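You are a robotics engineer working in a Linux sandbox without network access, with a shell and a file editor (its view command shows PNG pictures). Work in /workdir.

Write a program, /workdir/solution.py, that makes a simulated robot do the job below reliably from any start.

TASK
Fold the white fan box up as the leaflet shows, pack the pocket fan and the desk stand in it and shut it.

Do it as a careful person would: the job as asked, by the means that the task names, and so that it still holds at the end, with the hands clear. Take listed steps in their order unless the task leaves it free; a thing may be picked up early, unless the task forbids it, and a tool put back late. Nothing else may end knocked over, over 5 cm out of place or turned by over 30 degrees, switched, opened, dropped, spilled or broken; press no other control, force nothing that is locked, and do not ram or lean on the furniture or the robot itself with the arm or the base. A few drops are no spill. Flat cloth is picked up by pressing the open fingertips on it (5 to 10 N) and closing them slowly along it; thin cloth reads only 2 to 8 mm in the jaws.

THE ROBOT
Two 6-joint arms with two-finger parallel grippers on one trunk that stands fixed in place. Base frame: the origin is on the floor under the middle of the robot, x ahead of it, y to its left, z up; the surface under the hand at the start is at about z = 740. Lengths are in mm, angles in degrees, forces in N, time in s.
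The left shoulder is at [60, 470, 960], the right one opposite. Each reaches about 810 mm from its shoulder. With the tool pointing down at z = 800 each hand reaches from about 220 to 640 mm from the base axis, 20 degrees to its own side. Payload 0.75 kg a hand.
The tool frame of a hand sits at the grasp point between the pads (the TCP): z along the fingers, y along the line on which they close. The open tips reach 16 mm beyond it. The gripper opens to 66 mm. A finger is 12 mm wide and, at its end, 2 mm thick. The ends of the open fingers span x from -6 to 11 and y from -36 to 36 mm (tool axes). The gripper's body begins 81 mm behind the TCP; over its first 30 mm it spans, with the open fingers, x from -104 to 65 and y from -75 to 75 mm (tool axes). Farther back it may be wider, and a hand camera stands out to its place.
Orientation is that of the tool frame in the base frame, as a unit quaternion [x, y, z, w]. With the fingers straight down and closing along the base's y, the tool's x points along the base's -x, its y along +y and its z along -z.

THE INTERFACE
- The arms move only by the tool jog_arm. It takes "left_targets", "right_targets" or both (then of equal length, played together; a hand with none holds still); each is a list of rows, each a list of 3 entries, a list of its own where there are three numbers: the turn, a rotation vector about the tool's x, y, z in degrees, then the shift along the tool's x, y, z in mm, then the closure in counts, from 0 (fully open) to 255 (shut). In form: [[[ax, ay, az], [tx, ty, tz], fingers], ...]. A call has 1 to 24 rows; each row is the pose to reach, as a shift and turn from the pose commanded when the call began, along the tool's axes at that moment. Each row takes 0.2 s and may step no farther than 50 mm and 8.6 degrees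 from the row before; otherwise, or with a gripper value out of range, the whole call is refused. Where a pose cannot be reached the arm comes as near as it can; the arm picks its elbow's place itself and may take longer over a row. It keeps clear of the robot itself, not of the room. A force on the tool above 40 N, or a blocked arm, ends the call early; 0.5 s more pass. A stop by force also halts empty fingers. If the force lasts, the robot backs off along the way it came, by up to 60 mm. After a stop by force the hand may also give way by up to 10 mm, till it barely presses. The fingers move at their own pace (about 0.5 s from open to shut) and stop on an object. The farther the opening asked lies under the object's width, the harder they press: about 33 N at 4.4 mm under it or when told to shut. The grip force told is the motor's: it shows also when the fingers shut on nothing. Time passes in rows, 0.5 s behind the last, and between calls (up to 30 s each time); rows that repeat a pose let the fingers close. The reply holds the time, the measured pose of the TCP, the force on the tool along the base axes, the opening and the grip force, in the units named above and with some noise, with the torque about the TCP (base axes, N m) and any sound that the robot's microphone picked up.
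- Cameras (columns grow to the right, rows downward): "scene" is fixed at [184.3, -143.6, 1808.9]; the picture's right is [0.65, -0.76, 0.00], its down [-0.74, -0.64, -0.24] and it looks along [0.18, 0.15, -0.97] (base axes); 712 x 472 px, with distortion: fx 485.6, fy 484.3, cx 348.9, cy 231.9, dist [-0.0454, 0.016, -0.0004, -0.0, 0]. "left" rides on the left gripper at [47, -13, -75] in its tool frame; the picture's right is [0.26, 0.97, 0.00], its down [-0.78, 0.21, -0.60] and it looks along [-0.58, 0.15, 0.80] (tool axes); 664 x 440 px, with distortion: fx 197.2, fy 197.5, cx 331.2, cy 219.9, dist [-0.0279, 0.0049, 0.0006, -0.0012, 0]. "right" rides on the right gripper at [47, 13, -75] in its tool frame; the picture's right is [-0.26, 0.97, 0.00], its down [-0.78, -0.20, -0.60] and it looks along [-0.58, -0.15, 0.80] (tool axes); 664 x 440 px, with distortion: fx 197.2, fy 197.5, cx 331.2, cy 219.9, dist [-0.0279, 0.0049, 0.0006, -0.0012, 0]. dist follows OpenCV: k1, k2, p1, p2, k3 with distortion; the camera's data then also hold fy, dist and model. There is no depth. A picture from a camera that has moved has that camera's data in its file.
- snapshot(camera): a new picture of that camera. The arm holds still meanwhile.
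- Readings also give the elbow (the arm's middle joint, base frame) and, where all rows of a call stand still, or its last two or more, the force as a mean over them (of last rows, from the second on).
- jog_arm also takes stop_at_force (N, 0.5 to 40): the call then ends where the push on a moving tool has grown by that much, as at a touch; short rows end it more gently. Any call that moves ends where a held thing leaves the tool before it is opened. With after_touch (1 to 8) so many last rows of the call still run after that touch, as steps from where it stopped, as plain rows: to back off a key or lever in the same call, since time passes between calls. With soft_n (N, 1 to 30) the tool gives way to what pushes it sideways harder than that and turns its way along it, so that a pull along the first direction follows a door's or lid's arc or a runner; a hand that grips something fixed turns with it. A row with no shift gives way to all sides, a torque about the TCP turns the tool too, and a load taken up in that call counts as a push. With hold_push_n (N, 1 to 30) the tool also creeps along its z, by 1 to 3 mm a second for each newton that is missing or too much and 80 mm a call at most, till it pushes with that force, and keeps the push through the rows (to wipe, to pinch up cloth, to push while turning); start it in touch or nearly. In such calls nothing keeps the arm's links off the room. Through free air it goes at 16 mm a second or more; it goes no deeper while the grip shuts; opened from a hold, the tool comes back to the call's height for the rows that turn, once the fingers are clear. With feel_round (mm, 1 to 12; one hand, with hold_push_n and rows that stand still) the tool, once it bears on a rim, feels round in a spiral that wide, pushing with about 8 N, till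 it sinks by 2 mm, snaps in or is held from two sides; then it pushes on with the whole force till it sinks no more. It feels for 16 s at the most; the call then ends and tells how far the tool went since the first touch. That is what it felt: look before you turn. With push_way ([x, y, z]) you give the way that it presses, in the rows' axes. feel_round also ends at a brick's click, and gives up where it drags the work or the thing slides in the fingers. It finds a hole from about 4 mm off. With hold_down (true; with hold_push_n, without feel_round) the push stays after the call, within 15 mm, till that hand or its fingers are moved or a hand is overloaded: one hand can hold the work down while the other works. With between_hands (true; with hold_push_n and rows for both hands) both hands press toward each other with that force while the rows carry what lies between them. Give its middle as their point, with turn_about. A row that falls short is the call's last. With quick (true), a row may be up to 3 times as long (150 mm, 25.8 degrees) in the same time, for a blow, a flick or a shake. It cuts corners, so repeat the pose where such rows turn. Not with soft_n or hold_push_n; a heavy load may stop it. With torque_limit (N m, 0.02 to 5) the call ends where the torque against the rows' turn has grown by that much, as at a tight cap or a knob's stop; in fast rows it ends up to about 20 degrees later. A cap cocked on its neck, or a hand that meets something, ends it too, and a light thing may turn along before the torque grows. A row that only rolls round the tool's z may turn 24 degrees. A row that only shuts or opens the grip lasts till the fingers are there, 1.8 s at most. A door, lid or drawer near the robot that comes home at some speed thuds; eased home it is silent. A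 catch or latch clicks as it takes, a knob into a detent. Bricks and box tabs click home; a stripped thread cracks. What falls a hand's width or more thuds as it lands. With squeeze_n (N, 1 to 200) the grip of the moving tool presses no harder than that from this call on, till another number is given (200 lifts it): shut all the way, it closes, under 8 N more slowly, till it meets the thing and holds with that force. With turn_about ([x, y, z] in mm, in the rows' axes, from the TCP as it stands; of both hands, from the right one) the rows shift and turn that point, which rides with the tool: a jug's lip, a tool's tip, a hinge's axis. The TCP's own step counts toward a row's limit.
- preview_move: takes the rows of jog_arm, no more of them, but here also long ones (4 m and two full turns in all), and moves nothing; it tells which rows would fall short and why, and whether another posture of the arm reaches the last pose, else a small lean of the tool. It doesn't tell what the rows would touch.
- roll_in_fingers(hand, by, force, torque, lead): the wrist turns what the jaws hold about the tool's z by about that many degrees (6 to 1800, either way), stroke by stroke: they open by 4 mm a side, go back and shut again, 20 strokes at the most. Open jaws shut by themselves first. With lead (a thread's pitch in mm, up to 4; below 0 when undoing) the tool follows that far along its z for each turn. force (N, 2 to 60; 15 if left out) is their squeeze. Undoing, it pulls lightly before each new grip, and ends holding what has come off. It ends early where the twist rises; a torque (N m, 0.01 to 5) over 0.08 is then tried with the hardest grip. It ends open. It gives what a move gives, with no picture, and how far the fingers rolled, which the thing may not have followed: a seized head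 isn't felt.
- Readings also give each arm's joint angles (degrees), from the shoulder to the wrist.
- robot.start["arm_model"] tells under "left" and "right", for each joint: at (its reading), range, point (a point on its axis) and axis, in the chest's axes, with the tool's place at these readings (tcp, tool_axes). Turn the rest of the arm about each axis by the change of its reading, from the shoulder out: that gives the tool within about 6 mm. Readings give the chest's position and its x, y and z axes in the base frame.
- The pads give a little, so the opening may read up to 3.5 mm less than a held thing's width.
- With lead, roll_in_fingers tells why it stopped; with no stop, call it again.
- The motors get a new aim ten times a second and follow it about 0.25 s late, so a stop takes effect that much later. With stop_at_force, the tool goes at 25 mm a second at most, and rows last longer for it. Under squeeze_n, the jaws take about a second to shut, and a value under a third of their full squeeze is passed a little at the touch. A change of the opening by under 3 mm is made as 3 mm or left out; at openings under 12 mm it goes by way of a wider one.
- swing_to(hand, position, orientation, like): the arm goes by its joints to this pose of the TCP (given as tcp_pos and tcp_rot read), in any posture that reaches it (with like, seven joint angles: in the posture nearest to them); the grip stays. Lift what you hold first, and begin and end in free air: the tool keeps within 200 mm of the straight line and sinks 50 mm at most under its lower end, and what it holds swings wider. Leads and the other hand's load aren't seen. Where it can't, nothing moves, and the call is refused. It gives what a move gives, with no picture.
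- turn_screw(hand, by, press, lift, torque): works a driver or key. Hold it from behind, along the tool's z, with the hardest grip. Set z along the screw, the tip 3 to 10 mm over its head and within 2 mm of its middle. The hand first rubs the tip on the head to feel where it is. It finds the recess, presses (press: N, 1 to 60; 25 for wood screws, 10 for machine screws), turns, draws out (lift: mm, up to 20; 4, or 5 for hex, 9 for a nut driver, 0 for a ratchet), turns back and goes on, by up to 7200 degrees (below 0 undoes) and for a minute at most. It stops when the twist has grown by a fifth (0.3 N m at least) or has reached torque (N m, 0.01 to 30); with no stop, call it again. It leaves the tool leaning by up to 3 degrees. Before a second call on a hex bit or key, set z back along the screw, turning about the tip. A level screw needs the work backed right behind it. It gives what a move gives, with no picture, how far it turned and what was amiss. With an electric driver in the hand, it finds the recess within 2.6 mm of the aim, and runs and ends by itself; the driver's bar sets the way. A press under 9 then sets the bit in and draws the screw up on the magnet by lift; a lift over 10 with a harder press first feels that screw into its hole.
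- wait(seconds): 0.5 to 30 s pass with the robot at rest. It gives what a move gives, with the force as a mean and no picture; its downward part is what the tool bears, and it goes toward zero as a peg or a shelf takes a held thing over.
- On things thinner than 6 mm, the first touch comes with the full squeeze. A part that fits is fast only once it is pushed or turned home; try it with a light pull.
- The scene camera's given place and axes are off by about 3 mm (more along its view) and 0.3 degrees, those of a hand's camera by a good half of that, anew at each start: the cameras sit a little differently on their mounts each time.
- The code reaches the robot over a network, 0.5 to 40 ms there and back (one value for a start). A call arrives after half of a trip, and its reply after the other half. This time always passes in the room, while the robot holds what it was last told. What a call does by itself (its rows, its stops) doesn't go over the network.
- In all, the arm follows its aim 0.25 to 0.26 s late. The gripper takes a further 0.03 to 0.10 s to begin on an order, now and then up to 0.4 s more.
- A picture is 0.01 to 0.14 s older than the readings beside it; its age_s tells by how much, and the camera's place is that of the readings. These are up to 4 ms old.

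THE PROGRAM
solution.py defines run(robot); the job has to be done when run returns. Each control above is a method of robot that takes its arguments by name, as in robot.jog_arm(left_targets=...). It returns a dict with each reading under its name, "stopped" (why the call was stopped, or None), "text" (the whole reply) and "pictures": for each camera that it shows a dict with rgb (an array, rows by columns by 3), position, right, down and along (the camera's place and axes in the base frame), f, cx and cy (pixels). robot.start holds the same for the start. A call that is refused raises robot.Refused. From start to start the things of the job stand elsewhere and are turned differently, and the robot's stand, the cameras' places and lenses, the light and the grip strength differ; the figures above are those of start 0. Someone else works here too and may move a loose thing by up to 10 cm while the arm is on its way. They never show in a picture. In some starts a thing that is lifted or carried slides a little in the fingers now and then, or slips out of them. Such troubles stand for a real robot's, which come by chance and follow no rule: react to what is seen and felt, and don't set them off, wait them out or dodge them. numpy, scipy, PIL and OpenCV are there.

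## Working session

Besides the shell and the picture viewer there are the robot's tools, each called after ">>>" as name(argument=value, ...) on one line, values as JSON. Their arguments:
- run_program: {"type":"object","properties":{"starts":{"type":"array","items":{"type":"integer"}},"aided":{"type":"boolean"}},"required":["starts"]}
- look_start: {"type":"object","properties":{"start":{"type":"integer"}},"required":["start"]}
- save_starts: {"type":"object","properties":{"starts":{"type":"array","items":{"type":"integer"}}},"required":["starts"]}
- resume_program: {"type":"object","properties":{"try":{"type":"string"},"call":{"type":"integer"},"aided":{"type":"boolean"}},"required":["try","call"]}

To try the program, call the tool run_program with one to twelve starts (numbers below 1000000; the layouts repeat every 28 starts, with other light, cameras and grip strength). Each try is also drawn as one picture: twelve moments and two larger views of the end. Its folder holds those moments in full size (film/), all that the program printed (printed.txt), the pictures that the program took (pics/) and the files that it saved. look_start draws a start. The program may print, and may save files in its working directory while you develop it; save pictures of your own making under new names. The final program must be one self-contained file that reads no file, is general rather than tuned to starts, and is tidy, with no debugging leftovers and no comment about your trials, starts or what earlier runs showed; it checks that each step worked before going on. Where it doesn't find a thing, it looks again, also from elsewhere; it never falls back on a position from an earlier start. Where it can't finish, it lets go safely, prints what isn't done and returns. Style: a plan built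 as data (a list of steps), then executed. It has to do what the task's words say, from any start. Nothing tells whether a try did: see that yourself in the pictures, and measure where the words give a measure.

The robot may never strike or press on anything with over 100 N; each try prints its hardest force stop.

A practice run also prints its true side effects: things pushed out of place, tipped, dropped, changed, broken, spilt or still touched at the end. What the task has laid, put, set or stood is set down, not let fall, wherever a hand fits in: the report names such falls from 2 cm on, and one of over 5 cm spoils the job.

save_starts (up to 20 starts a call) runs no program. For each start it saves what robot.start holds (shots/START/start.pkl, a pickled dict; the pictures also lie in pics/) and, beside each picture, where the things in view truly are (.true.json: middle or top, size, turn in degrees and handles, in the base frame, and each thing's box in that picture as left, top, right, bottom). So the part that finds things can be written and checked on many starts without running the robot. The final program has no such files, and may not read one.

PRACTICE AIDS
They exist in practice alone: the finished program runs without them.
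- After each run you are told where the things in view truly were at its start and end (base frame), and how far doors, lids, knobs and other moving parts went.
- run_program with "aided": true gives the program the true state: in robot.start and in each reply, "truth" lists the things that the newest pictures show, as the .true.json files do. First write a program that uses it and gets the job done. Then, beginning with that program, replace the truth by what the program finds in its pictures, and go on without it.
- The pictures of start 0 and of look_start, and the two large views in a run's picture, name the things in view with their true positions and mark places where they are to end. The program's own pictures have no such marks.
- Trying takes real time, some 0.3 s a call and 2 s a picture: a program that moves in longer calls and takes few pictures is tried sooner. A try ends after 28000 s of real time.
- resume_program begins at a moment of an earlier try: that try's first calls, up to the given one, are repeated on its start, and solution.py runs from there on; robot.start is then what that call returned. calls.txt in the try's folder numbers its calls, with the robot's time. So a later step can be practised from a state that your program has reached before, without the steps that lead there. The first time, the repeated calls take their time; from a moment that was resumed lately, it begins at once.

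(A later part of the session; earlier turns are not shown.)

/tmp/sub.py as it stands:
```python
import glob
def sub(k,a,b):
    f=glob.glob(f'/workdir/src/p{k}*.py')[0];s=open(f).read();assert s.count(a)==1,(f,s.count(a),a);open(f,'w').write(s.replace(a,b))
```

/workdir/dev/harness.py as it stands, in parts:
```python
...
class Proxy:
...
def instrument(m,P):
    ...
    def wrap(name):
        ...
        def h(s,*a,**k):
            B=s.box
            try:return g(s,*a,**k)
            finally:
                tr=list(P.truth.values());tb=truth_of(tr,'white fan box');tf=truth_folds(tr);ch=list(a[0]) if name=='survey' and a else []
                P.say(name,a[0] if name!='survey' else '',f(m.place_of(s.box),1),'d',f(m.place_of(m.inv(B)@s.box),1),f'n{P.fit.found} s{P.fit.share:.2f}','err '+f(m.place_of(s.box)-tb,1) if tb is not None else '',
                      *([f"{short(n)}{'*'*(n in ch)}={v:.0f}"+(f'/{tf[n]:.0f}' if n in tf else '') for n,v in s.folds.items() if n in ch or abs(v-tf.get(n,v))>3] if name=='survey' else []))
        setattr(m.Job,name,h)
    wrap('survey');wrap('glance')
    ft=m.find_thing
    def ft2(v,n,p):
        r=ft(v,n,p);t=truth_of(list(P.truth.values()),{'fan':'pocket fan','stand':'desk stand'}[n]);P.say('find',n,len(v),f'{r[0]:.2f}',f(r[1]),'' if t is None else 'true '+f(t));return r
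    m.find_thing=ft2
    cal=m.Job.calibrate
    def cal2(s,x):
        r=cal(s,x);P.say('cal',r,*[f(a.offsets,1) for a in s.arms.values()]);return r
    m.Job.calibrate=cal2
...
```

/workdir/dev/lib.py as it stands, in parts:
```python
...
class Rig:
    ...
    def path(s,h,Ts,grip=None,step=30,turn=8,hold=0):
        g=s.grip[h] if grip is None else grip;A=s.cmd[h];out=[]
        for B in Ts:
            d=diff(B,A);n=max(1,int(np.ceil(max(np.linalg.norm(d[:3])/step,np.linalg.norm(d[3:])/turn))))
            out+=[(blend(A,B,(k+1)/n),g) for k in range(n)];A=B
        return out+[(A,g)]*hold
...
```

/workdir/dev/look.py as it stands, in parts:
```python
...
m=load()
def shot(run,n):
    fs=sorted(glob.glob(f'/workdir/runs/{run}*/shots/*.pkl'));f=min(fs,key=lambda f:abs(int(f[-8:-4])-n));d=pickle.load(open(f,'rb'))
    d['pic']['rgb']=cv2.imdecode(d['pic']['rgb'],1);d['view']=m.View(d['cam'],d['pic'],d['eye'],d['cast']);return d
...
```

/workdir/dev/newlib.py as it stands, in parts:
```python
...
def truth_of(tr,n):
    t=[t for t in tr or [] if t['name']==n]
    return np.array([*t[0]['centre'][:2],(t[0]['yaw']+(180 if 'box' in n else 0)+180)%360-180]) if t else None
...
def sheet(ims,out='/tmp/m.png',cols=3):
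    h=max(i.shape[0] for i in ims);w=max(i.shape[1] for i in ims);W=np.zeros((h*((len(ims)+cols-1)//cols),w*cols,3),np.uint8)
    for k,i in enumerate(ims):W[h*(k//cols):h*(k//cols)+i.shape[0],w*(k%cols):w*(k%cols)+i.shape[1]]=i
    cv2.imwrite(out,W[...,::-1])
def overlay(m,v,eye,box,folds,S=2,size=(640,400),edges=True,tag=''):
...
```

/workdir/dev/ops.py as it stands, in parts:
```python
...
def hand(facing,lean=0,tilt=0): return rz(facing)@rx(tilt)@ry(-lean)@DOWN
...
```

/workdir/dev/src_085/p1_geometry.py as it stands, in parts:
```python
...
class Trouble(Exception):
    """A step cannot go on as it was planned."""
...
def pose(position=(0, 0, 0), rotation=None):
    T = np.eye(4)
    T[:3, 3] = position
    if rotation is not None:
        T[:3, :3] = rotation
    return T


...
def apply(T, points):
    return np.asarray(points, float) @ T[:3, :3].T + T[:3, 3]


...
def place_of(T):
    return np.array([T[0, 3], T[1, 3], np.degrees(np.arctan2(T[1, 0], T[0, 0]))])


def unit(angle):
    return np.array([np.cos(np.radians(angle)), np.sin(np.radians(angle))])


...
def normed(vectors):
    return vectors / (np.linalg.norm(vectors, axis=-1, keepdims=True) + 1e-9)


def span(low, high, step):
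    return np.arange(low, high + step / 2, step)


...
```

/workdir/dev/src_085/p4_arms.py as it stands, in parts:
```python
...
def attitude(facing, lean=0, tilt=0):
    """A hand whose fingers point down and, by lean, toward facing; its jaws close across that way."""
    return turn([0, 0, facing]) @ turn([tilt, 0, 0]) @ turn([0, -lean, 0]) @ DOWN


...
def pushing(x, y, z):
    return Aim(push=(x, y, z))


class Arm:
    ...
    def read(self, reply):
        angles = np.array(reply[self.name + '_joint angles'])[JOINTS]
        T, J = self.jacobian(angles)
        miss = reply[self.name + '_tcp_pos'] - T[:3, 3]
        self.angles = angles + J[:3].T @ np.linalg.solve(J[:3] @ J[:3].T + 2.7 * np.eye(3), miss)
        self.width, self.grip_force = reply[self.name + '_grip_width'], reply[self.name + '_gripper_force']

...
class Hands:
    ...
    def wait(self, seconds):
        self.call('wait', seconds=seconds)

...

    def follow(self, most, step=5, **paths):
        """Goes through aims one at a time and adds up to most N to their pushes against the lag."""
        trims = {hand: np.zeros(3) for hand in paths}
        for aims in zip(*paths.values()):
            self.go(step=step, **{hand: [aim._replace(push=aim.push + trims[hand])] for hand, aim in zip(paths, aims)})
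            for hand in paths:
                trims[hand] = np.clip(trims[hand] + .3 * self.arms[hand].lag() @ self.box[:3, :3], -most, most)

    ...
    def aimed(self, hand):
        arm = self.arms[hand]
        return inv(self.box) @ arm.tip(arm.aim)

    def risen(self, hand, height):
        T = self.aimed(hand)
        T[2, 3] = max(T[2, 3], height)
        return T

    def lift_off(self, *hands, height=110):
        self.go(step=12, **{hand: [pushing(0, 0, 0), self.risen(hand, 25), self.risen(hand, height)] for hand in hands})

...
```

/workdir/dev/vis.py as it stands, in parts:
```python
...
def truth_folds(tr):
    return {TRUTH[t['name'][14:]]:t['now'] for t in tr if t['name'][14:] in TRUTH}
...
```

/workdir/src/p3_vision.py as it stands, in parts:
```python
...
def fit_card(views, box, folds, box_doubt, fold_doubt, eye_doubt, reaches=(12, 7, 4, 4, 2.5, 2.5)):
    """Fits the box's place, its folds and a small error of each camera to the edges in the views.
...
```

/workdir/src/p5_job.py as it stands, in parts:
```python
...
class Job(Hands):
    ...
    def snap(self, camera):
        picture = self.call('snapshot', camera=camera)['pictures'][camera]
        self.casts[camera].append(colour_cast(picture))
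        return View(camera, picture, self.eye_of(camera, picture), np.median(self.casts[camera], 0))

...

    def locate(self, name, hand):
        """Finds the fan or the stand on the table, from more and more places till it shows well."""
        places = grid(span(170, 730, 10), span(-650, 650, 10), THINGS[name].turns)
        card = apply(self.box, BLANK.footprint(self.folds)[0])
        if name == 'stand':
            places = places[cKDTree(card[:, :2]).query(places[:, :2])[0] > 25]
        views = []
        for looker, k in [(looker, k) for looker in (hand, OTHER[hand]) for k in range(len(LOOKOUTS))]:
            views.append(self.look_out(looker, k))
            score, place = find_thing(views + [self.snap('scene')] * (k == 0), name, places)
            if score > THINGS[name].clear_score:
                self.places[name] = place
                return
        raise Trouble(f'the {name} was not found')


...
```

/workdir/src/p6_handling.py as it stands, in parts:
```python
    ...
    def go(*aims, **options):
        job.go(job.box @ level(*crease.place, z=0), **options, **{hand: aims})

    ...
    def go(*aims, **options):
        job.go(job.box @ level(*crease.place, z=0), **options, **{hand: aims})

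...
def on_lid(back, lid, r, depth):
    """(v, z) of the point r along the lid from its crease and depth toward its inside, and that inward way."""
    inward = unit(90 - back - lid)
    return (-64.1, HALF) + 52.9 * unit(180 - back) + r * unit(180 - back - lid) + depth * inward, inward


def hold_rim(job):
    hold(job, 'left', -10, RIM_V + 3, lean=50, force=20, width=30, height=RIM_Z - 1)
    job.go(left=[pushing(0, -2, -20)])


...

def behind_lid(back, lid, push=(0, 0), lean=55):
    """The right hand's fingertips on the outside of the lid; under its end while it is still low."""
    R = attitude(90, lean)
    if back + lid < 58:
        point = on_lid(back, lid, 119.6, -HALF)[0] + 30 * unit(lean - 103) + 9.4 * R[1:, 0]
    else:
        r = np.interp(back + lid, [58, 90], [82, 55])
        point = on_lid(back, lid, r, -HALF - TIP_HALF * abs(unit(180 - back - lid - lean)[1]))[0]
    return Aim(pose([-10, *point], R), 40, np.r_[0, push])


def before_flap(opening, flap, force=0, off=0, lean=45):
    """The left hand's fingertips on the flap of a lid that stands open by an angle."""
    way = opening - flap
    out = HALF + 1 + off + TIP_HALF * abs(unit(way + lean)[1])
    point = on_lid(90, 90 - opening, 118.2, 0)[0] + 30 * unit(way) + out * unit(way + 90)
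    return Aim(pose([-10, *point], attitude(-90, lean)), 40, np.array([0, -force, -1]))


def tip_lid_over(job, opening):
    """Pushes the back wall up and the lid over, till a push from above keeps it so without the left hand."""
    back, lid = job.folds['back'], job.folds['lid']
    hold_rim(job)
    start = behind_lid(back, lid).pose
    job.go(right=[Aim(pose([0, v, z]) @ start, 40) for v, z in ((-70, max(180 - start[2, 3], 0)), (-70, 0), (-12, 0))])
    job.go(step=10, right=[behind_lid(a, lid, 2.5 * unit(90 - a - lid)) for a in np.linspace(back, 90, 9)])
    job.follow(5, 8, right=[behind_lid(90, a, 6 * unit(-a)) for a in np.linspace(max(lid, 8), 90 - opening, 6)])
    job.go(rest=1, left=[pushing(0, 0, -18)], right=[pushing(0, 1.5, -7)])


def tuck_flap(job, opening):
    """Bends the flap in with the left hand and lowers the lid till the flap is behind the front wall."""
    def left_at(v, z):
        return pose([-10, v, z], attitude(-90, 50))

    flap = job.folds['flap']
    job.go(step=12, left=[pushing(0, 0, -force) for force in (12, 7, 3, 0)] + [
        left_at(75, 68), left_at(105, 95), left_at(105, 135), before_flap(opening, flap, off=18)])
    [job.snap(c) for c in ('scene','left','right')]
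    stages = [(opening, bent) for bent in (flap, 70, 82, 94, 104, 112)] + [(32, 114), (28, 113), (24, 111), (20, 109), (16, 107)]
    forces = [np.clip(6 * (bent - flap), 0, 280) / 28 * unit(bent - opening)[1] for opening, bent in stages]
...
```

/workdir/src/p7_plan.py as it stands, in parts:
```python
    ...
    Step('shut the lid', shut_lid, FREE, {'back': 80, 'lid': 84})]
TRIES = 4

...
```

```bash
cd /workdir && cat dev/look.py dev/newlib.py; python3 dev/look.py 088 767 768 769 782
```

```text
"""look.py RUN n... : pictures of a harness run; 'n+' overlays a fresh fit with all true folds as prior"""
import sys;sys.path.insert(0,'/workdir/dev')
from newlib import *
m=load()
def shot(run,n):
    fs=sorted(glob.glob(f'/workdir/runs/{run}*/shots/*.pkl'));f=min(fs,key=lambda f:abs(int(f[-8:-4])-n));d=pickle.load(open(f,'rb'))
    d['pic']['rgb']=cv2.imdecode(d['pic']['rgb'],1);d['view']=m.View(d['cam'],d['pic'],d['eye'],d['cast']);return d
if __name__=='__main__':
    ims=[]
    for a in sys.argv[2:]:
        d=shot(sys.argv[1],int(a.rstrip('+')));v=d['view'];tag=f"{d['n']} {d['cam']} {d['where']}"
        if a[-1]=='+':
            F={**d['folds'],**truth_folds(d['truth'])};fit=m.fit_card([v],d['box'],F,(10,10,4),{},[(1,1,1,.15,.15,.15)])
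            ims.append(overlay(m,v,fit.eyes[0],fit.box,F,tag=tag,size=(664,440)))
        else:
            im=v.picture['rgb'][:440,:664].copy() if d['cam']=='scene' else v.picture['rgb'][::-1,::-1].copy();cv2.putText(im,tag,(4,14),0,.5,(255,255,0));ims.append(im)
    sheet(ims,cols=min(3,len(ims)) if len(ims)!=4 else 2)
import sys,glob,pickle,json,time
import numpy as np,cv2
np.set_printoptions(precision=1,suppress=True,linewidth=200)
def load(parts='1234567'):
    import types
    m=types.ModuleType('job');sys.modules['job']=m
    for f in sorted(glob.glob('/workdir/src/p*.py')):
        if f.split('/')[-1][1] in parts:exec(compile(open(f).read(),f,'exec'),m.__dict__)
    return m
TRUTH={'front wall':'front','wall top':'rim','inner wall':'inner','back wall':'back','lid':'lid','lid flap':'flap'}
for a,b in(('left','far'),('right','near')):
    TRUTH.update({a+' side':b+' side',a+' front ear':b+' front ear',a+' back ear':b+' back ear',a+' lid wing':b+' wing'})
def truth_folds(tr):return {TRUTH[t['name'][14:]]:t['now'] for t in tr or [] if t['name'][14:] in TRUTH and 'now' in t}
def truth_of(tr,n):
    t=[t for t in tr or [] if t['name']==n]
    return np.array([*t[0]['centre'][:2],(t[0]['yaw']+(180 if 'box' in n else 0)+180)%360-180]) if t else None
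def short(n):
    w=n.split()
    return n if len(w)==1 else w[0][0].upper()+''.join(x[0] for x in w[1:])
def sheet(ims,out='/tmp/m.png',cols=3):
    h=max(i.shape[0] for i in ims);w=max(i.shape[1] for i in ims);W=np.zeros((h*((len(ims)+cols-1)//cols),w*cols,3),np.uint8)
    for k,i in enumerate(ims):W[h*(k//cols):h*(k//cols)+i.shape[0],w*(k%cols):w*(k%cols)+i.shape[1]]=i
    cv2.imwrite(out,W[...,::-1])
def overlay(m,v,eye,box,folds,S=2,size=(640,400),edges=True,tag=''):
    im=cv2.resize(v.picture['rgb'],None,fx=S,fy=S,interpolation=cv2.INTER_CUBIC)
    if edges:
        for p in v.edges[False]:
            y,x=int(p[1]*S+S/2),int(p[0]*S+S/2)
            if 0<=y<im.shape[0] and 0<=x<im.shape[1]:im[y,x]=(0,0,255)
    pts,loc,pan,n,miss,found=v.match(m.inv(box)@eye,m.BLANK.frames(folds),2.5);px=v.project(loc)
    for p,f in zip(px,found):cv2.circle(im,(int(p[0]*S+S/2),int(p[1]*S+S/2)),1,(0,200,0) if f else(255,0,0),-1)
    c=(px.max(0)+px.min(0))/2*S if len(px) else np.array(im.shape[1::-1])/2
    im=cv2.getRectSubPix(im,size,tuple(map(float,c)))
    if v.camera!='scene':im=im[::-1,::-1].copy()
    cv2.putText(im,tag,(4,14),0,.5,(255,255,0));return im
```

View /tmp/m.png

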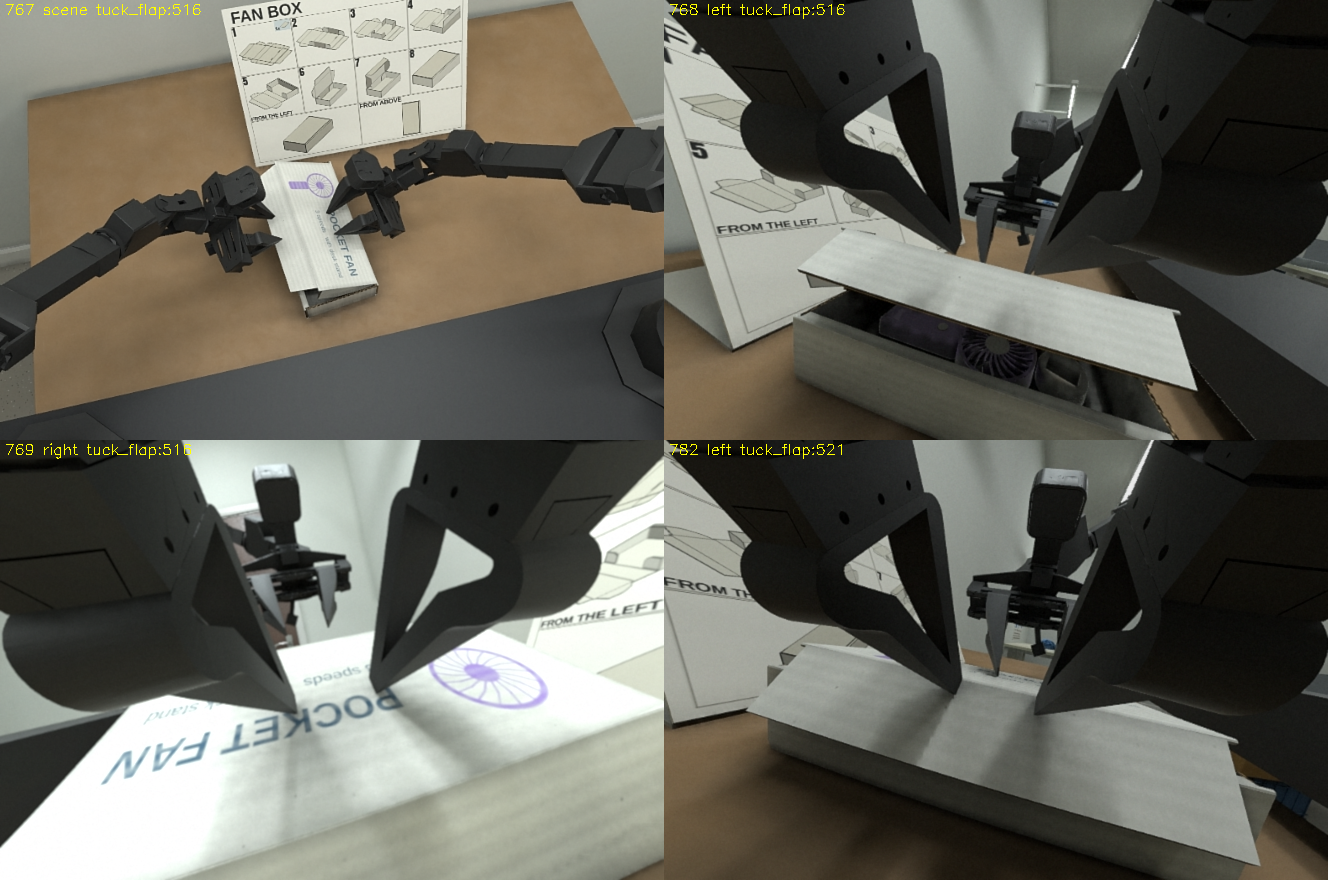

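```bash
cd /workdir && ulimit -v 2500000; export OMP_NUM_THREADS=1; cat > /tmp/t1.py <<'E'
import sys;sys.path.insert(0,'/workdir/dev')
from look import *
ims=[]
for run,n in (('088',767),('089',758),('088',781),('089',772)):
    ds=[shot(run,n+k) for k in range(3)];d=ds[1];tf=truth_folds(d['truth']);tb=truth_of(d['truth'],'white fan box')
    print(run,n,{k:round(tf[k]) for k in('back','lid','flap')},tb,m.place_of(d['box']))
    for use in ([1],[0,1],[0,1,2]):
      for dl,df in ((0,0),(7,0),(-7,8),(0,-10)):
        F={**d['folds'],'back':90,'lid':tf['lid']+dl,'flap':tf['flap']+df}
        vs=[ds[k]['view'] for k in use]
        fit=m.fit_card(vs,d['box'],F,(4,4,1.5),{'back':2,'lid':8,'flap':8},[(1.5,1.5,2,.15,.15,.15) if v.camera=='scene' else (.5,.5,.5,.1,.1,.1) for v in vs],(25,15,8,4,2.5,2.5))
        f=fit.folds;H=m.on_lid(f['back'],f['lid'],118.2,0)[0];w=180-f['back']-f['lid']-f['flap'];T=H+44.5*m.unit(w)
        Tw=m.apply(m.inv(d['box'])@fit.box,[0,*T])
        print('  ',use,dl,df,m.place_of(fit.box),np.array([f[k] for k in('back','lid','flap')]),'tip',Tw[1:],fit.found,round(fit.share,2))
    ims.append(overlay(m,ds[1]['view'],fit.eyes[1],fit.box,fit.folds,S=1,size=(664,440)))
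sheet(ims,cols=2)
E
timeout 300 python3 /tmp/t1.py
```

```text
088 767 {'back': 90, 'lid': 57, 'flap': 52} [389.  28.   6.] [397.4  27.9   6.2]
   [1] 0 0 [395.9  28.5   5.8] [90.6 56.3 53.5] tip [ 78.1 103.2] 83 0.59
   [1] 7 0 [395.9  28.6   5.8] [90.5 56.5 53.5] tip [ 78.  103.1] 83 0.59
   [1] -7 8 [395.9  28.5   5.8] [90.7 56.2 53.5] tip [ 78.1 103.2] 83 0.59
   [1] 0 -10 [395.9  28.5   5.8] [90.6 56.3 53.4] tip [ 78.1 103.2] 83 0.59
   [0, 1] 0 0 [395.9  28.6   5.8] [90.1 57.2 52.9] tip [ 78.1 102.7] 257 0.79
   [0, 1] 7 0 [395.8  28.6   5.8] [90.1 57.3 52.9] tip [ 78.1 102.6] 257 0.79
   [0, 1] -7 8 [395.9  28.5   5.8] [90.2 57.1 53. ] tip [ 78.1 102.7] 258 0.79
   [0, 1] 0 -10 [395.9  28.6   5.8] [90.1 57.2 52.9] tip [ 78.2 102.7] 257 0.79
   [0, 1, 2] 0 0 [394.8  25.9   5.8] [90.1 57.9 53.6] tip [ 76.  100.6] 265 0.67
   [0, 1, 2] 7 0 [394.8  25.9   5.8] [90.1 57.9 53.6] tip [ 75.9 100.6] 265 0.67
   [0, 1, 2] -7 8 [394.8  25.9   5.8] [90.1 57.8 53.6] tip [ 76.  100.6] 266 0.67
   [0, 1, 2] 0 -10 [394.8  26.    5.8] [90.1 57.8 53.5] tip [ 76.  100.7] 266 0.67
089 758 {'back': 90, 'lid': 57, 'flap': 44} [406.  23.  10.] [404.8  27.7  10.3]
   [1] 0 0 [405.   27.3  10.8] [91.1 56.  45.4] tip [ 79.2 108.8] 94 0.8
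   [1] 7 0 [405.2  27.2  10.8] [91.2 56.  45.4] tip [ 79.1 108.7] 97 0.77
   [1] -7 8 [405.   27.2  10.8] [91.2 55.9 45.4] tip [ 79.2 108.8] 94 0.8
   [1] 0 -10 [405.   27.3  10.8] [91.1 56.1 45.3] tip [ 79.2 108.8] 94 0.8
   [0, 1] 0 0 [404.9  27.6  10.6] [90.8 56.4 45.3] tip [ 79.3 108.7] 285 0.9
   [0, 1] 7 0 [404.9  27.6  10.6] [90.7 56.5 45.2] tip [ 79.2 108.7] 284 0.9
   [0, 1] -7 8 [404.9  27.5  10.6] [90.8 56.3 45.3] tip [ 79.3 108.8] 283 0.9
   [0, 1] 0 -10 [404.9  27.6  10.6] [90.7 56.5 45.2] tip [ 79.3 108.7] 285 0.9
   [0, 1, 2] 0 0 [404.9  27.4  10.6] [90.  57.6 44.8] tip [ 78.9 108. ] 305 0.84
   [0, 1, 2] 7 0 [404.9  27.4  10.6] [90.  57.7 44.8] tip [ 78.9 107.9] 303 0.84
   [0, 1, 2] -7 8 [404.9  27.3  10.6] [90.1 57.6 44.8] tip [ 78.9 108. ] 303 0.84
   [0, 1, 2] 0 -10 [404.9  27.4  10.6] [90.  57.6 44.8] tip [ 78.9 108. ] 304 0.84
088 781 {'back': 88, 'lid': 85, 'flap': 47} [390.  19.   6.] [397.4  27.9   6.2]
   [1] 0 0 [403.7  26.2   6.3] [88.5 82.6 48.3] tip [83.4 44.2] 37 0.52
   [1] 7 0 [399.5  23.4   6.3] [89.9 88.2 46. ] tip [81.2 27.3] 29 0.25
   [1] -7 8 [399.5  26.4   7. ] [90.  78.1 54.7] tip [82.5 48.5] 13 0.2
   [1] 0 -10 [400.9  24.6   7.1] [88.1 84.2 48. ] tip [81.6 41.5] 18 0.34
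   [0, 1] 0 0 [397.6  20.1   6.2] [87.8 85.7 45.2] tip [78.3 39.8] 246 0.88
   [0, 1] 7 0 [397.4  21.9   6.2] [87.  87.2 44.6] tip [79.5 38.3] 221 0.83
   [0, 1] -7 8 [401.1  25.9   6.6] [86.1 82.6 43.7] tip [83.5 53.6] 206 0.69
   [0, 1] 0 -10 [397.5  20.3   6.2] [87.6 85.9 45.1] tip [78.3 39.9] 245 0.89
   [0, 1, 2] 0 0 [397.6  20.2   6.2] [87.6 86.  44.9] tip [78.3 39.7] 251 0.73
   [0, 1, 2] 7 0 [397.5  20.5   6.2] [87.2 86.4 44.8] tip [78.3 39.7] 250 0.74
   [0, 1, 2] -7 8 [401.2  25.9   6.6] [86.2 82.5 43.6] tip [83.5 53.7] 205 0.62
   [0, 1, 2] 0 -10 [397.6  20.2   6.2] [87.6 86.1 44.7] tip [78.4 39.7] 251 0.73
089 772 {'back': 89, 'lid': 87, 'flap': 32} [406.  19.   9.] [404.8  27.7  10.3]
   [1] 0 0 [406.5  24.2  10.2] [89.1 86.5 31.3] tip [88.8 43.3] 70 0.69
   [1] 7 0 [406.6  25.7  10.4] [90.7 86.1 30.2] tip [91.9 40.6] 45 0.48
   [1] -7 8 [405.4  24.5  10.2] [89.3 85.8 32.7] tip [89.1 43.4] 57 0.65
   [1] 0 -10 [406.7  23.4  10.2] [89.9 85.6 31.2] tip [88.8 43.4] 73 0.69
   [0, 1] 0 0 [406.6  23.3  10.2] [89.9 85.7 31.1] tip [88.8 43.4] 288 0.88
   [0, 1] 7 0 [406.6  23.3  10.2] [90.  85.6 31.2] tip [88.8 43.4] 297 0.89
   [0, 1] -7 8 [405.   24.   10.2] [89.6 85.7 31.3] tip [89.5 43.8] 283 0.89
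   [0, 1] 0 -10 [406.6  23.3  10.2] [90.  85.6 31.1] tip [88.8 43.4] 291 0.89
   [0, 1, 2] 0 0 [406.   22.9  10.2] [89.9 86.  30.5] tip [88.6 43.1] 341 0.84
   [0, 1, 2] 7 0 [405.8  24.1  10.2] [88.5 87.4 30.5] tip [88.6 43.1] 345 0.85
   [0, 1, 2] -7 8 [404.6  23.5  10.2] [89.6 86.3 28.5] tip [89.9 44.3] 343 0.86
   [0, 1, 2] 0 -10 [406.   22.9  10.2] [89.9 86.  30.4] tip [88.6 43.1] 341 0.84
```

```bash
cd /workdir && cp -r src dev/src_089 && python3 - <<'E'
import sys,re;sys.path.insert(0,'dev')
from sub import sub
f='src/p6_handling.py';s=open(f).read()
i=s.index('def behind_lid')
s=s[:i]+'''def behind_lid(back, lid, push=(0, 0), lean=55):
    """The right hand's fingertips on the outside of the lid, near its crease; under its end while it is still low."""
    R = attitude(90, lean)
    if back + lid < 58:
        point = on_lid(back, lid, 119.6, -HALF)[0] + 30 * unit(lean - 103) + 9.4 * R[1:, 0]
    else:
        r = np.interp(back + lid, [58, 85], [82, 38])
        point = on_lid(back, lid, r, -HALF - TIP_HALF * abs(unit(180 - back - lid - lean)[1]))[0]
    return Aim(pose([-10, *point], R), 50, np.r_[0, push])


def left_at(v, z, push=(0, 0), lean=45):
    return Aim(pose([-10, v, z], attitude(-90, lean)), 50, np.r_[0, push])


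def before_flap(lid, flap, moment=0, off=0):
    """The left hand's fingertips on the flap, pushing toward the lid's crease so as to bend it by a moment in N mm."""
    way = 90 - lid - flap
    out = HALF + 1 + off + TIP_HALF * abs(unit(way + 45)[1])
    point = on_lid(90, lid, 118.2, 0)[0] + 33 * unit(way) + out * unit(way + 90)
    return left_at(*point, moment / 28 * normed(on_lid(90, lid, 0, 0)[0] - point))


LID_HOLD = np.array([0, 1.5, -10])


def tip_lid_over(job, last=52):
    """Pushes the back wall up and the lid over, till a push from above keeps it so without the left hand."""
    back, lid = job.folds['back'], job.folds['lid']
    hold_rim(job)
    start = behind_lid(back, lid).pose
    job.go(right=[Aim(pose([0, v, z]) @ start, 50) for v, z in ((-70, max(180 - start[2, 3], 0)), (-70, 0), (-12, 0))])
    job.go(step=10, right=[behind_lid(a, lid, 3 * unit(90 - a - lid)) for a in np.linspace(back, 90, 9)])
    job.follow(4, 8, right=[behind_lid(90, a, 9 * unit(-a - 18)) for a in np.linspace(max(lid, 8), last, 6)])
    job.go(rest=1, left=[pushing(0, 0, -18)], right=[Aim(push=LID_HOLD)])
    job.go(step=12, left=[pushing(0, 0, -force) for force in (12, 7, 3, 0)] + [
        left_at(v, z, lean=50) for v, z in ((75, 68), (110, 95), (110, 140))] + [left_at(85, 160)])
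    job.folds.update(back=90, lid=last)
    job.watch('left', 'lid', 'flap')


def tuck_flap(job):
    """Bends the flap in with the left hand and lowers the lid by it till the flap is behind the front wall."""
    lid, flap, first = job.folds['lid'], job.folds['flap'], job.aimed('right')

    def lead(stages):
        left = [before_flap(*stage, np.clip(6 * (stage[1] - flap), 0, 280)) for stage in stages]
        shifts = [(behind_lid(90, stage[0]).pose - behind_lid(90, lid).pose)[:3, 3] for stage in stages]
        job.follow(left=left, right=[Aim(pose(shift) @ first, None, LID_HOLD - aim.push * (0, 1, 0)) for shift, aim in zip(shifts, left)],
                   most={'left': (0, 7, 4), 'right': (0, 5, 0)})
        job.folds.update(lid=stages[-1][0], flap=stages[-1][1])

    job.go(step=12, left=[before_flap(lid, flap, off=15)])
    lead([(np.clip(lid, 48, 58), bent) for bent in (*np.linspace(flap, 112, 7), 112)])
    job.watch('left', 'back', 'lid', 'flap')
    lead([(a, np.interp(a, [62, 74], [113, 108])) for a in span(58, 74, 4)])
    job.go(step=5, left=[pushing(0, 0, 0), left_at(75, 70), left_at(105, 100), left_at(85, 140)], right=[Aim(push=LID_HOLD + (0, 0, -3))])
    job.folds.update(flap=98)
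    job.watch('left', 'lid', 'flap')


def shut_lid(job):
    if job.folds['back'] + job.folds['lid'] < 150:
        tip_lid_over(job)
        tuck_flap(job)
    top = on_lid(90, job.folds['lid'], 95, -8)[0]
    job.go(left=[left_at(top[0], 130, lean=35), left_at(top[0], top[1] + 8, lean=35)])
    job.go(step=5, left=[left_at(*top, (0, -5), 35)])
    job.go(step=5, rest=2, left=[left_at(32, 56, (0, -8), 35)], right=[job.risen('right', 150) @ pose([0, 0, -30])])
    job.lift_off('left', 'right', height=150)
    job.folds.update(back=89, lid=93, flap=86)
    job.wait(5)

'''
open(f,'w').write(s)
sub(4,'''    def follow(self, most, step=5, **paths):
        """Goes through aims one at a time and adds up to most N to their pushes against the lag."""
''','''    def follow(self, most, step=5, **paths):
        """Goes through aims one at a time and adds up to most N (or so many per hand and axis) against the lag."""
''')
sub(4,'''                trims[hand] = np.clip(trims[hand] + .3 * self.arms[hand].lag() @ self.box[:3, :3], -most, most)''',
'''                limit = np.array(most[hand] if isinstance(most, dict) else most)
                trims[hand] = np.clip(trims[hand] + .3 * self.arms[hand].lag() @ self.box[:3, :3], -limit, limit)''')
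sub(5,'''    def locate(self''','''    def watch(self, hand, *hinges):
        """Reads the box's place and the hinges named while the hands stay at work."""
        fit = fit_card([self.snap('scene'), self.snap(hand)], self.box, self.folds, (4, 4, 1.5), dict.fromkeys(hinges, 8),
                       [(1.5, 1.5, 2, .15, .15, .15), (.5, .5, .5, .1, .1, .1)], (25, 15, 8, 4, 2.5, 2.5))
        if fit.share < .45:
            raise Trouble('the box does not look as it should')
        self.box, self.folds = fit.box, fit.folds

    def locate(self''')
s=open('dev/harness.py').read()
s=s.replace("wrap('survey');wrap('glance')","wrap('survey');wrap('glance');wrap('watch')")
s=s.replace("ch=list(a[0]) if name=='survey' and a else []","ch=list(a[0]) if name=='survey' and a else list(a[1:]) if name=='watch' else []")
s=s.replace("if name=='survey' else []))","if name!='glance' else []))")
open('dev/harness.py','w').write(s)
E
sed -i 's/^TRIES = 4/TRIES = 1/' src/p7_plan.py
dev/go "resume='087 085_start3',first=20"
```

```text
087_start0 645
087_start1 643
087_start22 742
087_start5 607
085_start3 751
```

>>> resume_program(try="087_start22", call=742, aided=true)

```text
start 22: the program ran to its end; ended at 1256 s after 51 calls; force stops 0; side effects: none; picture: runs/090_start22/film.png
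truly, at the start (base frame, mm): white fan box middle [445.0, 54.0, 741.0], turned 167.0 degrees; pocket fan middle [448.0, 418.0, 751.0], turned 18.0 degrees; white fan box inside top [445.0, 53.0, 743.0], turned 167.0 degrees; desk stand middle [614.0, -264.0, 748.0], turned 168.0 degrees; white fan box right lid wing middle [268.0, -89.0, 741.0], turned to 0.0 degrees (shut 90.0, open 0.0); white fan box lid middle [406.0, -118.0, 741.0], turned to -0.0 degrees (shut 90.0, open 0.0); white fan box back wall middle [425.0, -34.0, 741.0], turned to -0.0 degrees (shut 90.0, open 0.0); white fan box right back ear middle [276.0, 0.0, 741.0], turned to 0.0 degrees (shut 90.0, open 0.0); white fan box lid flap middle [388.0, -197.0, 741.0], turned to -0.0 degrees (shut 90.0, open 0.0); white fan box right side middle [296.0, 88.0, 741.0], turned to 0.0 degrees (shut 90.0, open 0.0); white fan box right front ear middle [316.0, 176.0, 741.0], turned to -0.0 degrees (shut 90.0, open 0.0); white fan box left lid wing middle [544.0, -152.0, 741.0], turned to 0.0 degrees (shut 90.0, open 0.0); white fan box inner wall middle [479.0, 201.0, 741.0], turned to -0.0 degrees (shut 90.0, open 0.0); white fan box wall top middle [472.0, 172.0, 741.0], turned to -0.0 degrees (shut 90.0, open 0.0); white fan box left back ear middle [575.0, -67.0, 741.0], turned to 0.0 degrees (shut 90.0, open 0.0); white fan box front wall middle [466.0, 143.0, 741.0], turned to -0.0 degrees (shut 90.0, open 0.0)
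truly, at the end (base frame, mm): white fan box middle [403.0, 26.0, 741.0], turned -171.0 degrees; pocket fan middle [431.0, 26.0, 754.0], turned 9.0 degrees; white fan box inside top [403.0, 25.0, 743.0], turned -171.0 degrees; desk stand middle [321.0, 12.0, 751.0], turned 158.0 degrees; white fan box wall top middle [393.0, 87.0, 795.0], turned to 89.5 degrees (shut 90.0, open 0.0); white fan box right lid wing middle [296.0, -57.0, 838.0], turned to 98.9 degrees (shut 90.0, open 0.0); white fan box front wall middle [393.0, 90.0, 768.0], turned to 89.5 degrees (shut 90.0, open 0.0); white fan box lid flap middle [413.0, -35.0, 917.0], turned to 14.9 degrees (shut 90.0, open 0.0); white fan box lid middle [416.0, -58.0, 840.0], turned to 52.8 degrees (shut 90.0, open 0.0); white fan box inner wall middle [394.0, 83.0, 769.0], turned to 89.7 degrees (shut 90.0, open 0.0); white fan box right back ear middle [317.0, -49.0, 768.0], turned to 88.9 degrees (shut 90.0, open 0.0); white fan box back wall middle [416.0, -54.0, 762.0], turned to 49.9 degrees (shut 90.0, open 0.0); white fan box right side middle [278.0, 6.0, 768.0], turned to 90.2 degrees (shut 90.0, open 0.0)
truly, parts that move: white fan box right lid wing turns from 90 (shut) to 0 (open) degrees: 0 at the start, 0 to 99.3 on the way, 98.9 at the end; white fan box lid turns from 90 (shut) to 0 (open) degrees: -0 at the start, -0 to 91.3 on the way, 52.8 at the end; white fan box back wall turns from 90 (shut) to 0 (open) degrees: -0 at the start, -0 to 90.7 on the way, 49.9 at the end; white fan box right back ear turns from 90 (shut) to 0 (open) degrees: 0 at the start, 0 to 95.8 on the way, 88.9 at the end; white fan box lid flap turns from 90 (shut) to 0 (open) degrees: -0 at the start, -4.6 to 51.1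 on the way, 14.9 at the end; white fan box right side turns from 90 (shut) to 0 (open) degrees: 0 at the start, 0 to 90.2 on the way, 90.2 at the end; white fan box right front ear turns from 90 (shut) to 0 (open) degrees: -0 at the start, -0 to -0 on the way, -0 at the end; white fan box left lid wing turns from 90 (shut) to 0 (open) degrees: 0 at the start, 0 to 99.6 on the way, 99.3 at the end
```

```bash
cd /workdir && W=220 dev/w 090 746 795
```

```text
## runs/090_start22
746 hold:12 l:-8.4,61.0,57.1 e1.6,0.4,-1.6 w30 p0,0,-20 F-2,5,22 |406,23,10
747 hold_rim:451 l:-8.4,61.0,57.0 e1.6,0.4,-1.7 w30 p0,-2,-20 F-3,6,21 |406,23,10
748 tip_lid_over:509 r:-11.8,-217.4,47.7 e-1.8,-1.6,-0.8 w50 p0,0,0 F-7,0,3 |406,23,10
749 tip_lid_over:510 r:-7.5,-69.5,92.8 e2.5,-2.3,0.4 w50 p-0,3,-0 F-7,-6,2 |406,23,10 lid=6 back=88
750 tip_lid_over:511 r:-9.9,-63.0,90.1 e0.2,-0.5,-2.4 w50 p-0,8,-4 F-7,-6,3 |406,23,10 lid=9 back=90
751 tip_lid_over:511 r:-6.8,-61.6,86.4 e3.2,-5.7,-5.2 w50 p-0,8,-4 F-7,-9,3 |406,23,10 lid=11
752 tip_lid_over:511 r:-4.5,-56.3,86.2 e5.5,-6.6,-3.4 w50 p-1,8,-4 F-7,-9,5 |406,23,10 lid=19 Nbe=93
753 tip_lid_over:511 r:-4.9,-50.2,83.0 e5.1,-6.4,-3.5 w50 p-3,9,-4 F-5,-10,4 |406,23,10 lid=29
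754 tip_lid_over:511 r:-4.9,-46.6,81.5 e5.1,-7.0,-2.0 w49 p-4,8,-4 F-7,-10,7 |406,23,10 lid=35 Nbe=94 Fbe=95
755 tip_lid_over:511 r:-4.9,-43.0,78.5 e5.1,-7.1,-1.5 w49 p-4,7,-4 F-5,-9,7 |406,23,10 lid=44
756 tip_lid_over:512 l:-8.4,60.7,57.3 e1.6,0.1,-1.5 w30 p0,0,-18 F-2,3,22 r:-5.7,-42.5,74.0 e4.3,-6.6,-6.0 w50 p-0,2,-10 F-4,-5,11 |406,23,10 lid=53
757 tip_lid_over:513 l:-9.3,83.5,162.0 e0.7,-1.5,2.0 w50 p0,0,0 F0,0,-3 |406,23,10 lid=56
759 watch left 404.5,27.9,10.4 d 0.0,-0.0,0.2 n313 s0.92 err -1.5,4.9,0.4 lid*=56/56 flap*=45/44 Nfe=86/90
760 tuck_flap:530 l:-10.1,70.1,134.6 e-0.1,-0.6,1.9 w50 p0,0,0 F-5,5,2 |406,23,10
761 lead:526 l:-10.2,67.1,118.6 e-0.2,-0.6,0.6 w50 p0,0,0 F-3,5,2 r:-6.6,-41.6,72.6 e3.6,-5.7,-7.3 w50 p-0,2,-10 F2,-1,8 |406,23,10
762 lead:526 l:-9.4,65.1,111.5 e0.6,-1.4,0.7 w50 p0,-2,-1 F-2,4,3 r:-6.6,-41.0,71.7 e3.5,-5.2,-8.2 w50 p-0,5,-10 F-2,-3,6 |406,23,10 lid=59
763 lead:526 l:-9.2,61.8,104.6 e0.7,-1.8,0.5 w50 p0,-4,-2 F-2,5,3 r:-7.5,-40.0,70.6 e2.7,-4.1,-9.3 w50 p-0,9,-10 F-2,-5,6 |406,24,10 lid=62 flap=49
764 lead:526 l:-9.3,57.4,98.5 e0.7,-2.0,0.5 w50 p0,-6,-3 F-3,6,4 r:-11.4,-35.6,70.7 e-1.2,0.3,-9.2 w50 p-0,13,-10 F-5,-6,4 |405,24,9 lid=66 flap=51
765 lead:526 l:-9.3,52.8,95.5 e0.7,-2.7,1.4 w50 p0,-7,-4 F-2,7,4 r:-16.8,-29.0,71.2 e-6.6,6.9,-8.7 w50 p-0,15,-10 F-2,-4,4 |404,25,9 lid=69
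766 lead:526 l:-8.8,49.6,91.5 e1.2,-1.4,0.5 w50 p0,-7,-4 F-3,7,5 r:-18.8,-28.2,70.8 e-8.6,7.7,-9.1 w50 p-0,13,-10 F-5,-4,3 |404,25,9 lid=74 back=88 Nbe=91
767 lead:526 l:-7.7,44.8,88.1 e2.3,-1.3,-0.3 w50 p0,-7,-4 F-3,6,4 r:-19.0,-29.0,69.5 e-8.8,6.9,-10.4 w50 p-0,11,-10 F-3,-4,4 |404,24,9 lid=79 flap=47 Fbe=90
768 lead:526 l:-7.9,44.4,88.4 e2.1,-1.6,-0.0 w50 p0,-6,-4 F-3,7,3 r:-19.0,-29.1,69.3 e-8.8,6.8,-10.6 w50 p-0,9,-10 F3,-1,4 |404,24,9
770 watch left 400.3,38.9,9.6 d -2.1,11.6,-0.8 n173 s0.68 err -3.7,14.9,0.6 back*=61/86 lid*=86/79 flap*=107/46 Fbe=97/90 Nfe=86/90 Nbe=96/90
771 lead:526 l:-16.2,39.0,87.7 e-6.2,-7.6,2.5 w50 p0,-10,-3 F5,-6,-5 r:-17.6,-33.4,68.9 e-7.4,1.9,-10.3 w50 p-0,11,-10 F-6,-5,5 |402,26,9 lid=76 back=90 flap=45
772 lead:526 l:-14.4,44.4,78.4 e-4.4,-4.4,1.0 w50 p0,-8,-3 F1,-1,2 r:-17.9,-32.1,66.7 e-7.7,1.8,-10.6 w50 p-0,11,-10 F-5,-4,5 |402,26,9 lid=79
773 lead:526 l:-14.4,46.8,70.5 e-4.4,-4.4,0.8 w50 p0,-6,-2 F0,-2,2 r:-22.1,-26.3,65.4 e-11.9,6.3,-9.9 w50 p-0,10,-10 F-5,-5,4 |402,26,9 lid=82
774 lead:526 l:-14.1,47.3,65.5 e-4.1,-5.8,3.8 w50 p0,-5,-2 F-1,-0,6 r:-20.2,-26.5,63.3 e-10.0,5.0,-10.0 w50 p-0,8,-10 F-5,-3,5 |402,26,9 lid=85 flap=38
775 lead:526 l:-13.6,46.5,63.9 e-3.7,-8.0,10.2 w50 p0,-3,-2 F0,1,13 r:-19.8,-25.7,62.4 e-9.6,4.7,-8.6 w50 p-0,7,-10 F-4,-2,7 |402,26,9 lid=89 back=88 flap=25
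776 tuck_flap:534 l:-11.5,94.1,89.6 e-1.5,9.0,-50.4 w50 p0,0,0 F4,-4,-6 r:-13.1,-31.9,61.7 e-2.9,-1.4,-9.3 w50 p-0,2,-13 F-2,-2,11 |402,26,9 lid=86 back=90 flap=27
777 tuck_flap:534 l:-9.2,83.6,141.5 e0.9,-1.5,1.5 w50 p0,0,0 F0,-0,-5 r:-12.8,-31.8,61.7 e-2.6,-1.3,-9.3 w50 p-0,2,-13 F-3,-3,11 |402,26,9
779 watch left 398.2,44.4,9.7 d -1.1,5.7,0.1 n161 s0.47 err -3.8,18.4,0.7 back=61/90 lid*=82/86 flap*=97/27 Fbe=97/90 Nfe=86/90 Nbe=96/90
780 shut_lid:544 l:-10.9,27.6,85.0 e-0.9,-1.1,0.9 w50 p0,0,0 F1,-1,2 |402,26,9
781 shut_lid:545 l:-14.6,31.5,68.8 e-4.6,2.7,-7.3 w50 p0,0,-5 F1,-1,3 |402,26,9
782 shut_lid:546 l:-14.1,29.7,61.0 e-4.1,-2.3,5.0 w50 p0,0,-8 F-3,4,18 r:-18.0,-66.4,141.2 e-8.7,-5.6,-26.0 w50 p0,1,-13 F0,1,-4 |402,26,9 lid=91 back=88 flap=-5
783 shut_lid:547 l:-9.5,31.1,150.2 e0.5,-0.9,0.2 w50 p0,0,0 F0,-0,-5 r:-9.0,-60.1,166.9 e0.3,0.7,-0.3 w50 p0,0,0 F2,1,-4 |403,26,9 lid=59 back=82 flap=12
784 shut_lid:549 |403,26,9 Nbe=89
785 survey:83 l:-2.2,109.8,169.2 e-2.2,-0.2,-0.8 w66 p0,0,0 F6,-6,-3 r:1.0,-270.4,172.9 e1.0,-0.4,2.9 w64 p0,0,0 F7,2,-3 |403,26,9 lid=53 back=50 flap=15
788 survey  399.4,27.0,9.8 d -1.7,-17.3,0.1 n39 s0.06 err -3.6,1.0,0.8 back*=46/50 lid*=107/53 flap=86/15 Fbe=92/89 Nfe=86/90 Nbe=94/89
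788 !! FAILED the back stands at 46 degrees, the lid stands at 107 degrees
789 let_go:44 l:-0.8,128.5,170.3 e-2.8,1.2,0.3 w66 p0,0,0 F3,-3,-1 r:1.3,-253.8,174.8 e0.2,-1.1,4.8 w64 p0,0,0 F4,1,-2 |403,26,9
790 let_go:44 l:-0.8,128.6,170.4 e-2.7,1.3,0.4 w66 p0,0,0 F2,-3,-2 r:1.3,-253.8,174.9 e0.2,-1.1,4.9 w64 p0,0,0 F3,1,-2 |403,26,9
791 let_go:44 l:-0.9,128.6,170.4 e-2.8,1.3,0.4 w66 p0,0,0 F2,-3,-2 r:1.3,-253.8,175.0 e0.2,-1.1,5.0 w64 p0,0,0 F4,0,-1 |403,26,9
792 let_go:49 l:-24.3,381.4,226.1 e-26.2,254.1,56.1 w66 p0,0,0 F5,-3,0 |403,26,9
793 let_go:49 r:-160.4,-403.9,226.9 e-161.5,-151.3,56.9 w64 p0,0,0 F6,1,1 |403,26,9
```

```bash
cd /workdir && python3 - <<'E'
import sys,re;sys.path.insert(0,'dev')
from sub import sub
sub(6,'''    """The left hand's fingertips on the flap, pushing toward the lid's crease so as to bend it by a moment in N mm."""''','''    """The left hand's fingertips on the flap, pushing so as to bend it by a moment in N mm."""''')
sub(6,"moment / 28 * normed(on_lid(90, lid, 0, 0)[0] - point))","moment / 30 * unit(way - 100))")
sub(6,"def tip_lid_over(job, last=52)","def tip_lid_over(job, last=47)")
sub(6,"LID_HOLD = np.array([0, 1.5, -10])","LID_HOLD = np.array([0, 2, -9])")
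sub(6,"job.watch('left', 'lid', 'flap')\n\n\ndef tuck","job.watch('left', {})\n\n\ndef tuck")
f='src/p6_handling.py';s=open(f).read()
i=s.index("    lid, flap, first = job.folds");j=s.index('def shut_lid')
s=s[:i]+'''    lid, flap = job.folds['lid'], job.folds['flap']
    first = inv(job.box) @ job.arms['right'].tip()

    def lead(stages):
        left = [before_flap(*stage, np.clip(60 + 7 * (stage[1] - flap), 0, 300)) for stage in stages]
        right = [Aim(pose((behind_lid(90, at).pose - behind_lid(90, lid).pose)[:3, 3]) @ first, None,
                     -aim.push[1] * np.array([0, 1, np.tan(np.radians(32 - at))])) for (at, _), aim in zip(stages, left)]
        job.follow({'left': (0, 7, 4), 'right': (0, 5, 2)}, left=left, right=right)
        job.folds.update(lid=stages[-1][0], flap=stages[-1][1])

    job.go(step=12, left=[before_flap(lid, flap, off=15)])
    job.go(step=5, left=[before_flap(lid, flap + 4, 30)])
    low = np.clip(lid + 3, 50, 58)
    lead([(low, bent) for bent in (*np.linspace(flap + 12, 112, 7), 112)])
    job.watch('left', {}, {'lid': low + 10, 'flap': 80}, {'lid': low + 20, 'flap': flap})
    if job.folds['flap'] < 100:
        raise Trouble('the flap does not bend in')
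    lead([(a, np.interp(a, [62, 74], [113, 108])) for a in np.linspace(low + 4, 74, 6)])
    job.go(step=5, left=[pushing(0, 0, 0), left_at(75, 70), left_at(105, 100), left_at(85, 140)], right=[pushing(0, 2, -12)])
    job.watch('left', {'flap': 98}, {'flap': 65})


'''+s[j:]
s=s.replace("right=[job.risen('right', 150) @ pose([0, 0, -30])])","right=[pushing(0, 0, 0), job.aimed('right') @ pose([0, 0, -30])])")
open(f,'w').write(s)
f='src/p5_job.py';s=open(f).read()
i=s.index("    def watch");j=s.index('    def locate')
s=s[:i]+'''    def watch(self, hand, *guesses):
        """Reads the box's place, the lid and the flap while the hands stay at work, from the likeliest guess at them."""
        views, eye_doubt = [self.snap('scene'), self.snap(hand)], [(1.5, 1.5, 2, .15, .15, .15), (.5, .5, .5, .1, .1, .1)]
        fits = [fit_card(views, self.box, {**self.folds, **guess}, (3, 3, 1), {'back': 1.5, 'lid': 8, 'flap': 8}, eye_doubt,
                         (25, 15, 8, 4, 2.5, 2.5)) for guess in guesses]
        fit = max(fits, key=lambda fit: fit.found * fit.share)
        if fit.share < .45:
            raise Trouble('the box does not look as it should')
        self.box, self.folds = fit.box, fit.folds

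'''+s[j:]
open(f,'w').write(s)
s=open('dev/harness.py').read()
s=s.replace("list(a[1:]) if name=='watch'","['back','lid','flap'] if name=='watch'")
open('dev/harness.py','w').write(s)
E
```

```text
(no output)
```

>>> resume_program(try="087_start22", call=742, aided=true)

```text
start 22: the program ran to its end; ended at 1226 s after 45 calls; force stops 1, the hardest at 41 N; side effects: none; picture: runs/091_start22/film.png
truly, at the start (base frame, mm): white fan box middle [445.0, 54.0, 741.0], turned 167.0 degrees; pocket fan middle [448.0, 418.0, 751.0], turned 18.0 degrees; white fan box inside top [445.0, 53.0, 743.0], turned 167.0 degrees; desk stand middle [614.0, -264.0, 748.0], turned 168.0 degrees; white fan box right lid wing middle [268.0, -89.0, 741.0], turned to 0.0 degrees (shut 90.0, open 0.0); white fan box lid middle [406.0, -118.0, 741.0], turned to -0.0 degrees (shut 90.0, open 0.0); white fan box back wall middle [425.0, -34.0, 741.0], turned to -0.0 degrees (shut 90.0, open 0.0); white fan box right back ear middle [276.0, 0.0, 741.0], turned to 0.0 degrees (shut 90.0, open 0.0); white fan box lid flap middle [388.0, -197.0, 741.0], turned to -0.0 degrees (shut 90.0, open 0.0); white fan box right side middle [296.0, 88.0, 741.0], turned to 0.0 degrees (shut 90.0, open 0.0); white fan box right front ear middle [316.0, 176.0, 741.0], turned to -0.0 degrees (shut 90.0, open 0.0); white fan box left lid wing middle [544.0, -152.0, 741.0], turned to 0.0 degrees (shut 90.0, open 0.0); white fan box inner wall middle [479.0, 201.0, 741.0], turned to -0.0 degrees (shut 90.0, open 0.0); white fan box wall top middle [472.0, 172.0, 741.0], turned to -0.0 degrees (shut 90.0, open 0.0); white fan box left back ear middle [575.0, -67.0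, 741.0], turned to 0.0 degrees (shut 90.0, open 0.0); white fan box front wall middle [466.0, 143.0, 741.0], turned to -0.0 degrees (shut 90.0, open 0.0)
truly, at the end (base frame, mm): white fan box middle [414.0, 18.0, 741.0], turned -170.0 degrees; pocket fan middle [442.0, 18.0, 754.0], turned 9.0 degrees; white fan box inside top [414.0, 16.0, 743.0], turned -170.0 degrees; desk stand middle [332.0, 3.0, 751.0], turned 158.0 degrees; white fan box right lid wing middle [309.0, -76.0, 844.0], turned to 98.8 degrees (shut 90.0, open 0.0); white fan box lid flap middle [426.0, -55.0, 914.0], turned to 49.4 degrees (shut 90.0, open 0.0); white fan box lid middle [430.0, -75.0, 842.0], turned to 42.5 degrees (shut 90.0, open 0.0); white fan box wall top middle [404.0, 78.0, 795.0], turned to 89.6 degrees (shut 90.0, open 0.0); white fan box front wall middle [403.0, 81.0, 768.0], turned to 89.5 degrees (shut 90.0, open 0.0); white fan box inner wall middle [404.0, 74.0, 769.0], turned to 89.6 degrees (shut 90.0, open 0.0); white fan box right back ear middle [329.0, -59.0, 768.0], turned to 89.1 degrees (shut 90.0, open 0.0); white fan box back wall middle [428.0, -62.0, 762.0], turned to 50.7 degrees (shut 90.0, open 0.0)
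truly, parts that move: white fan box right lid wing turns from 90 (shut) to 0 (open) degrees: 0 at the start, 0 to 99.3 on the way, 98.8 at the end; white fan box lid turns from 90 (shut) to 0 (open) degrees: -0 at the start, -0 to 75.2 on the way, 42.5 at the end; white fan box back wall turns from 90 (shut) to 0 (open) degrees: -0 at the start, -0 to 90.7 on the way, 50.7 at the end; white fan box right back ear turns from 90 (shut) to 0 (open) degrees: 0 at the start, 0 to 94.7 on the way, 89.1 at the end; white fan box lid flap turns from 90 (shut) to 0 (open) degrees: -0 at the start, -0 to 85.6 on the way, 49.4 at the end; white fan box right side turns from 90 (shut) to 0 (open) degrees: 0 at the start, 0 to 90.2 on the way, 90.2 at the end; white fan box right front ear turns from 90 (shut) to 0 (open) degrees: -0 at the start, -0 to -0 on the way, -0 at the end; white fan box left lid wing turns from 90 (shut) to 0 (open) degrees: 0 at the start, 0 to 99.6 on the way, 99.3 at the end
```

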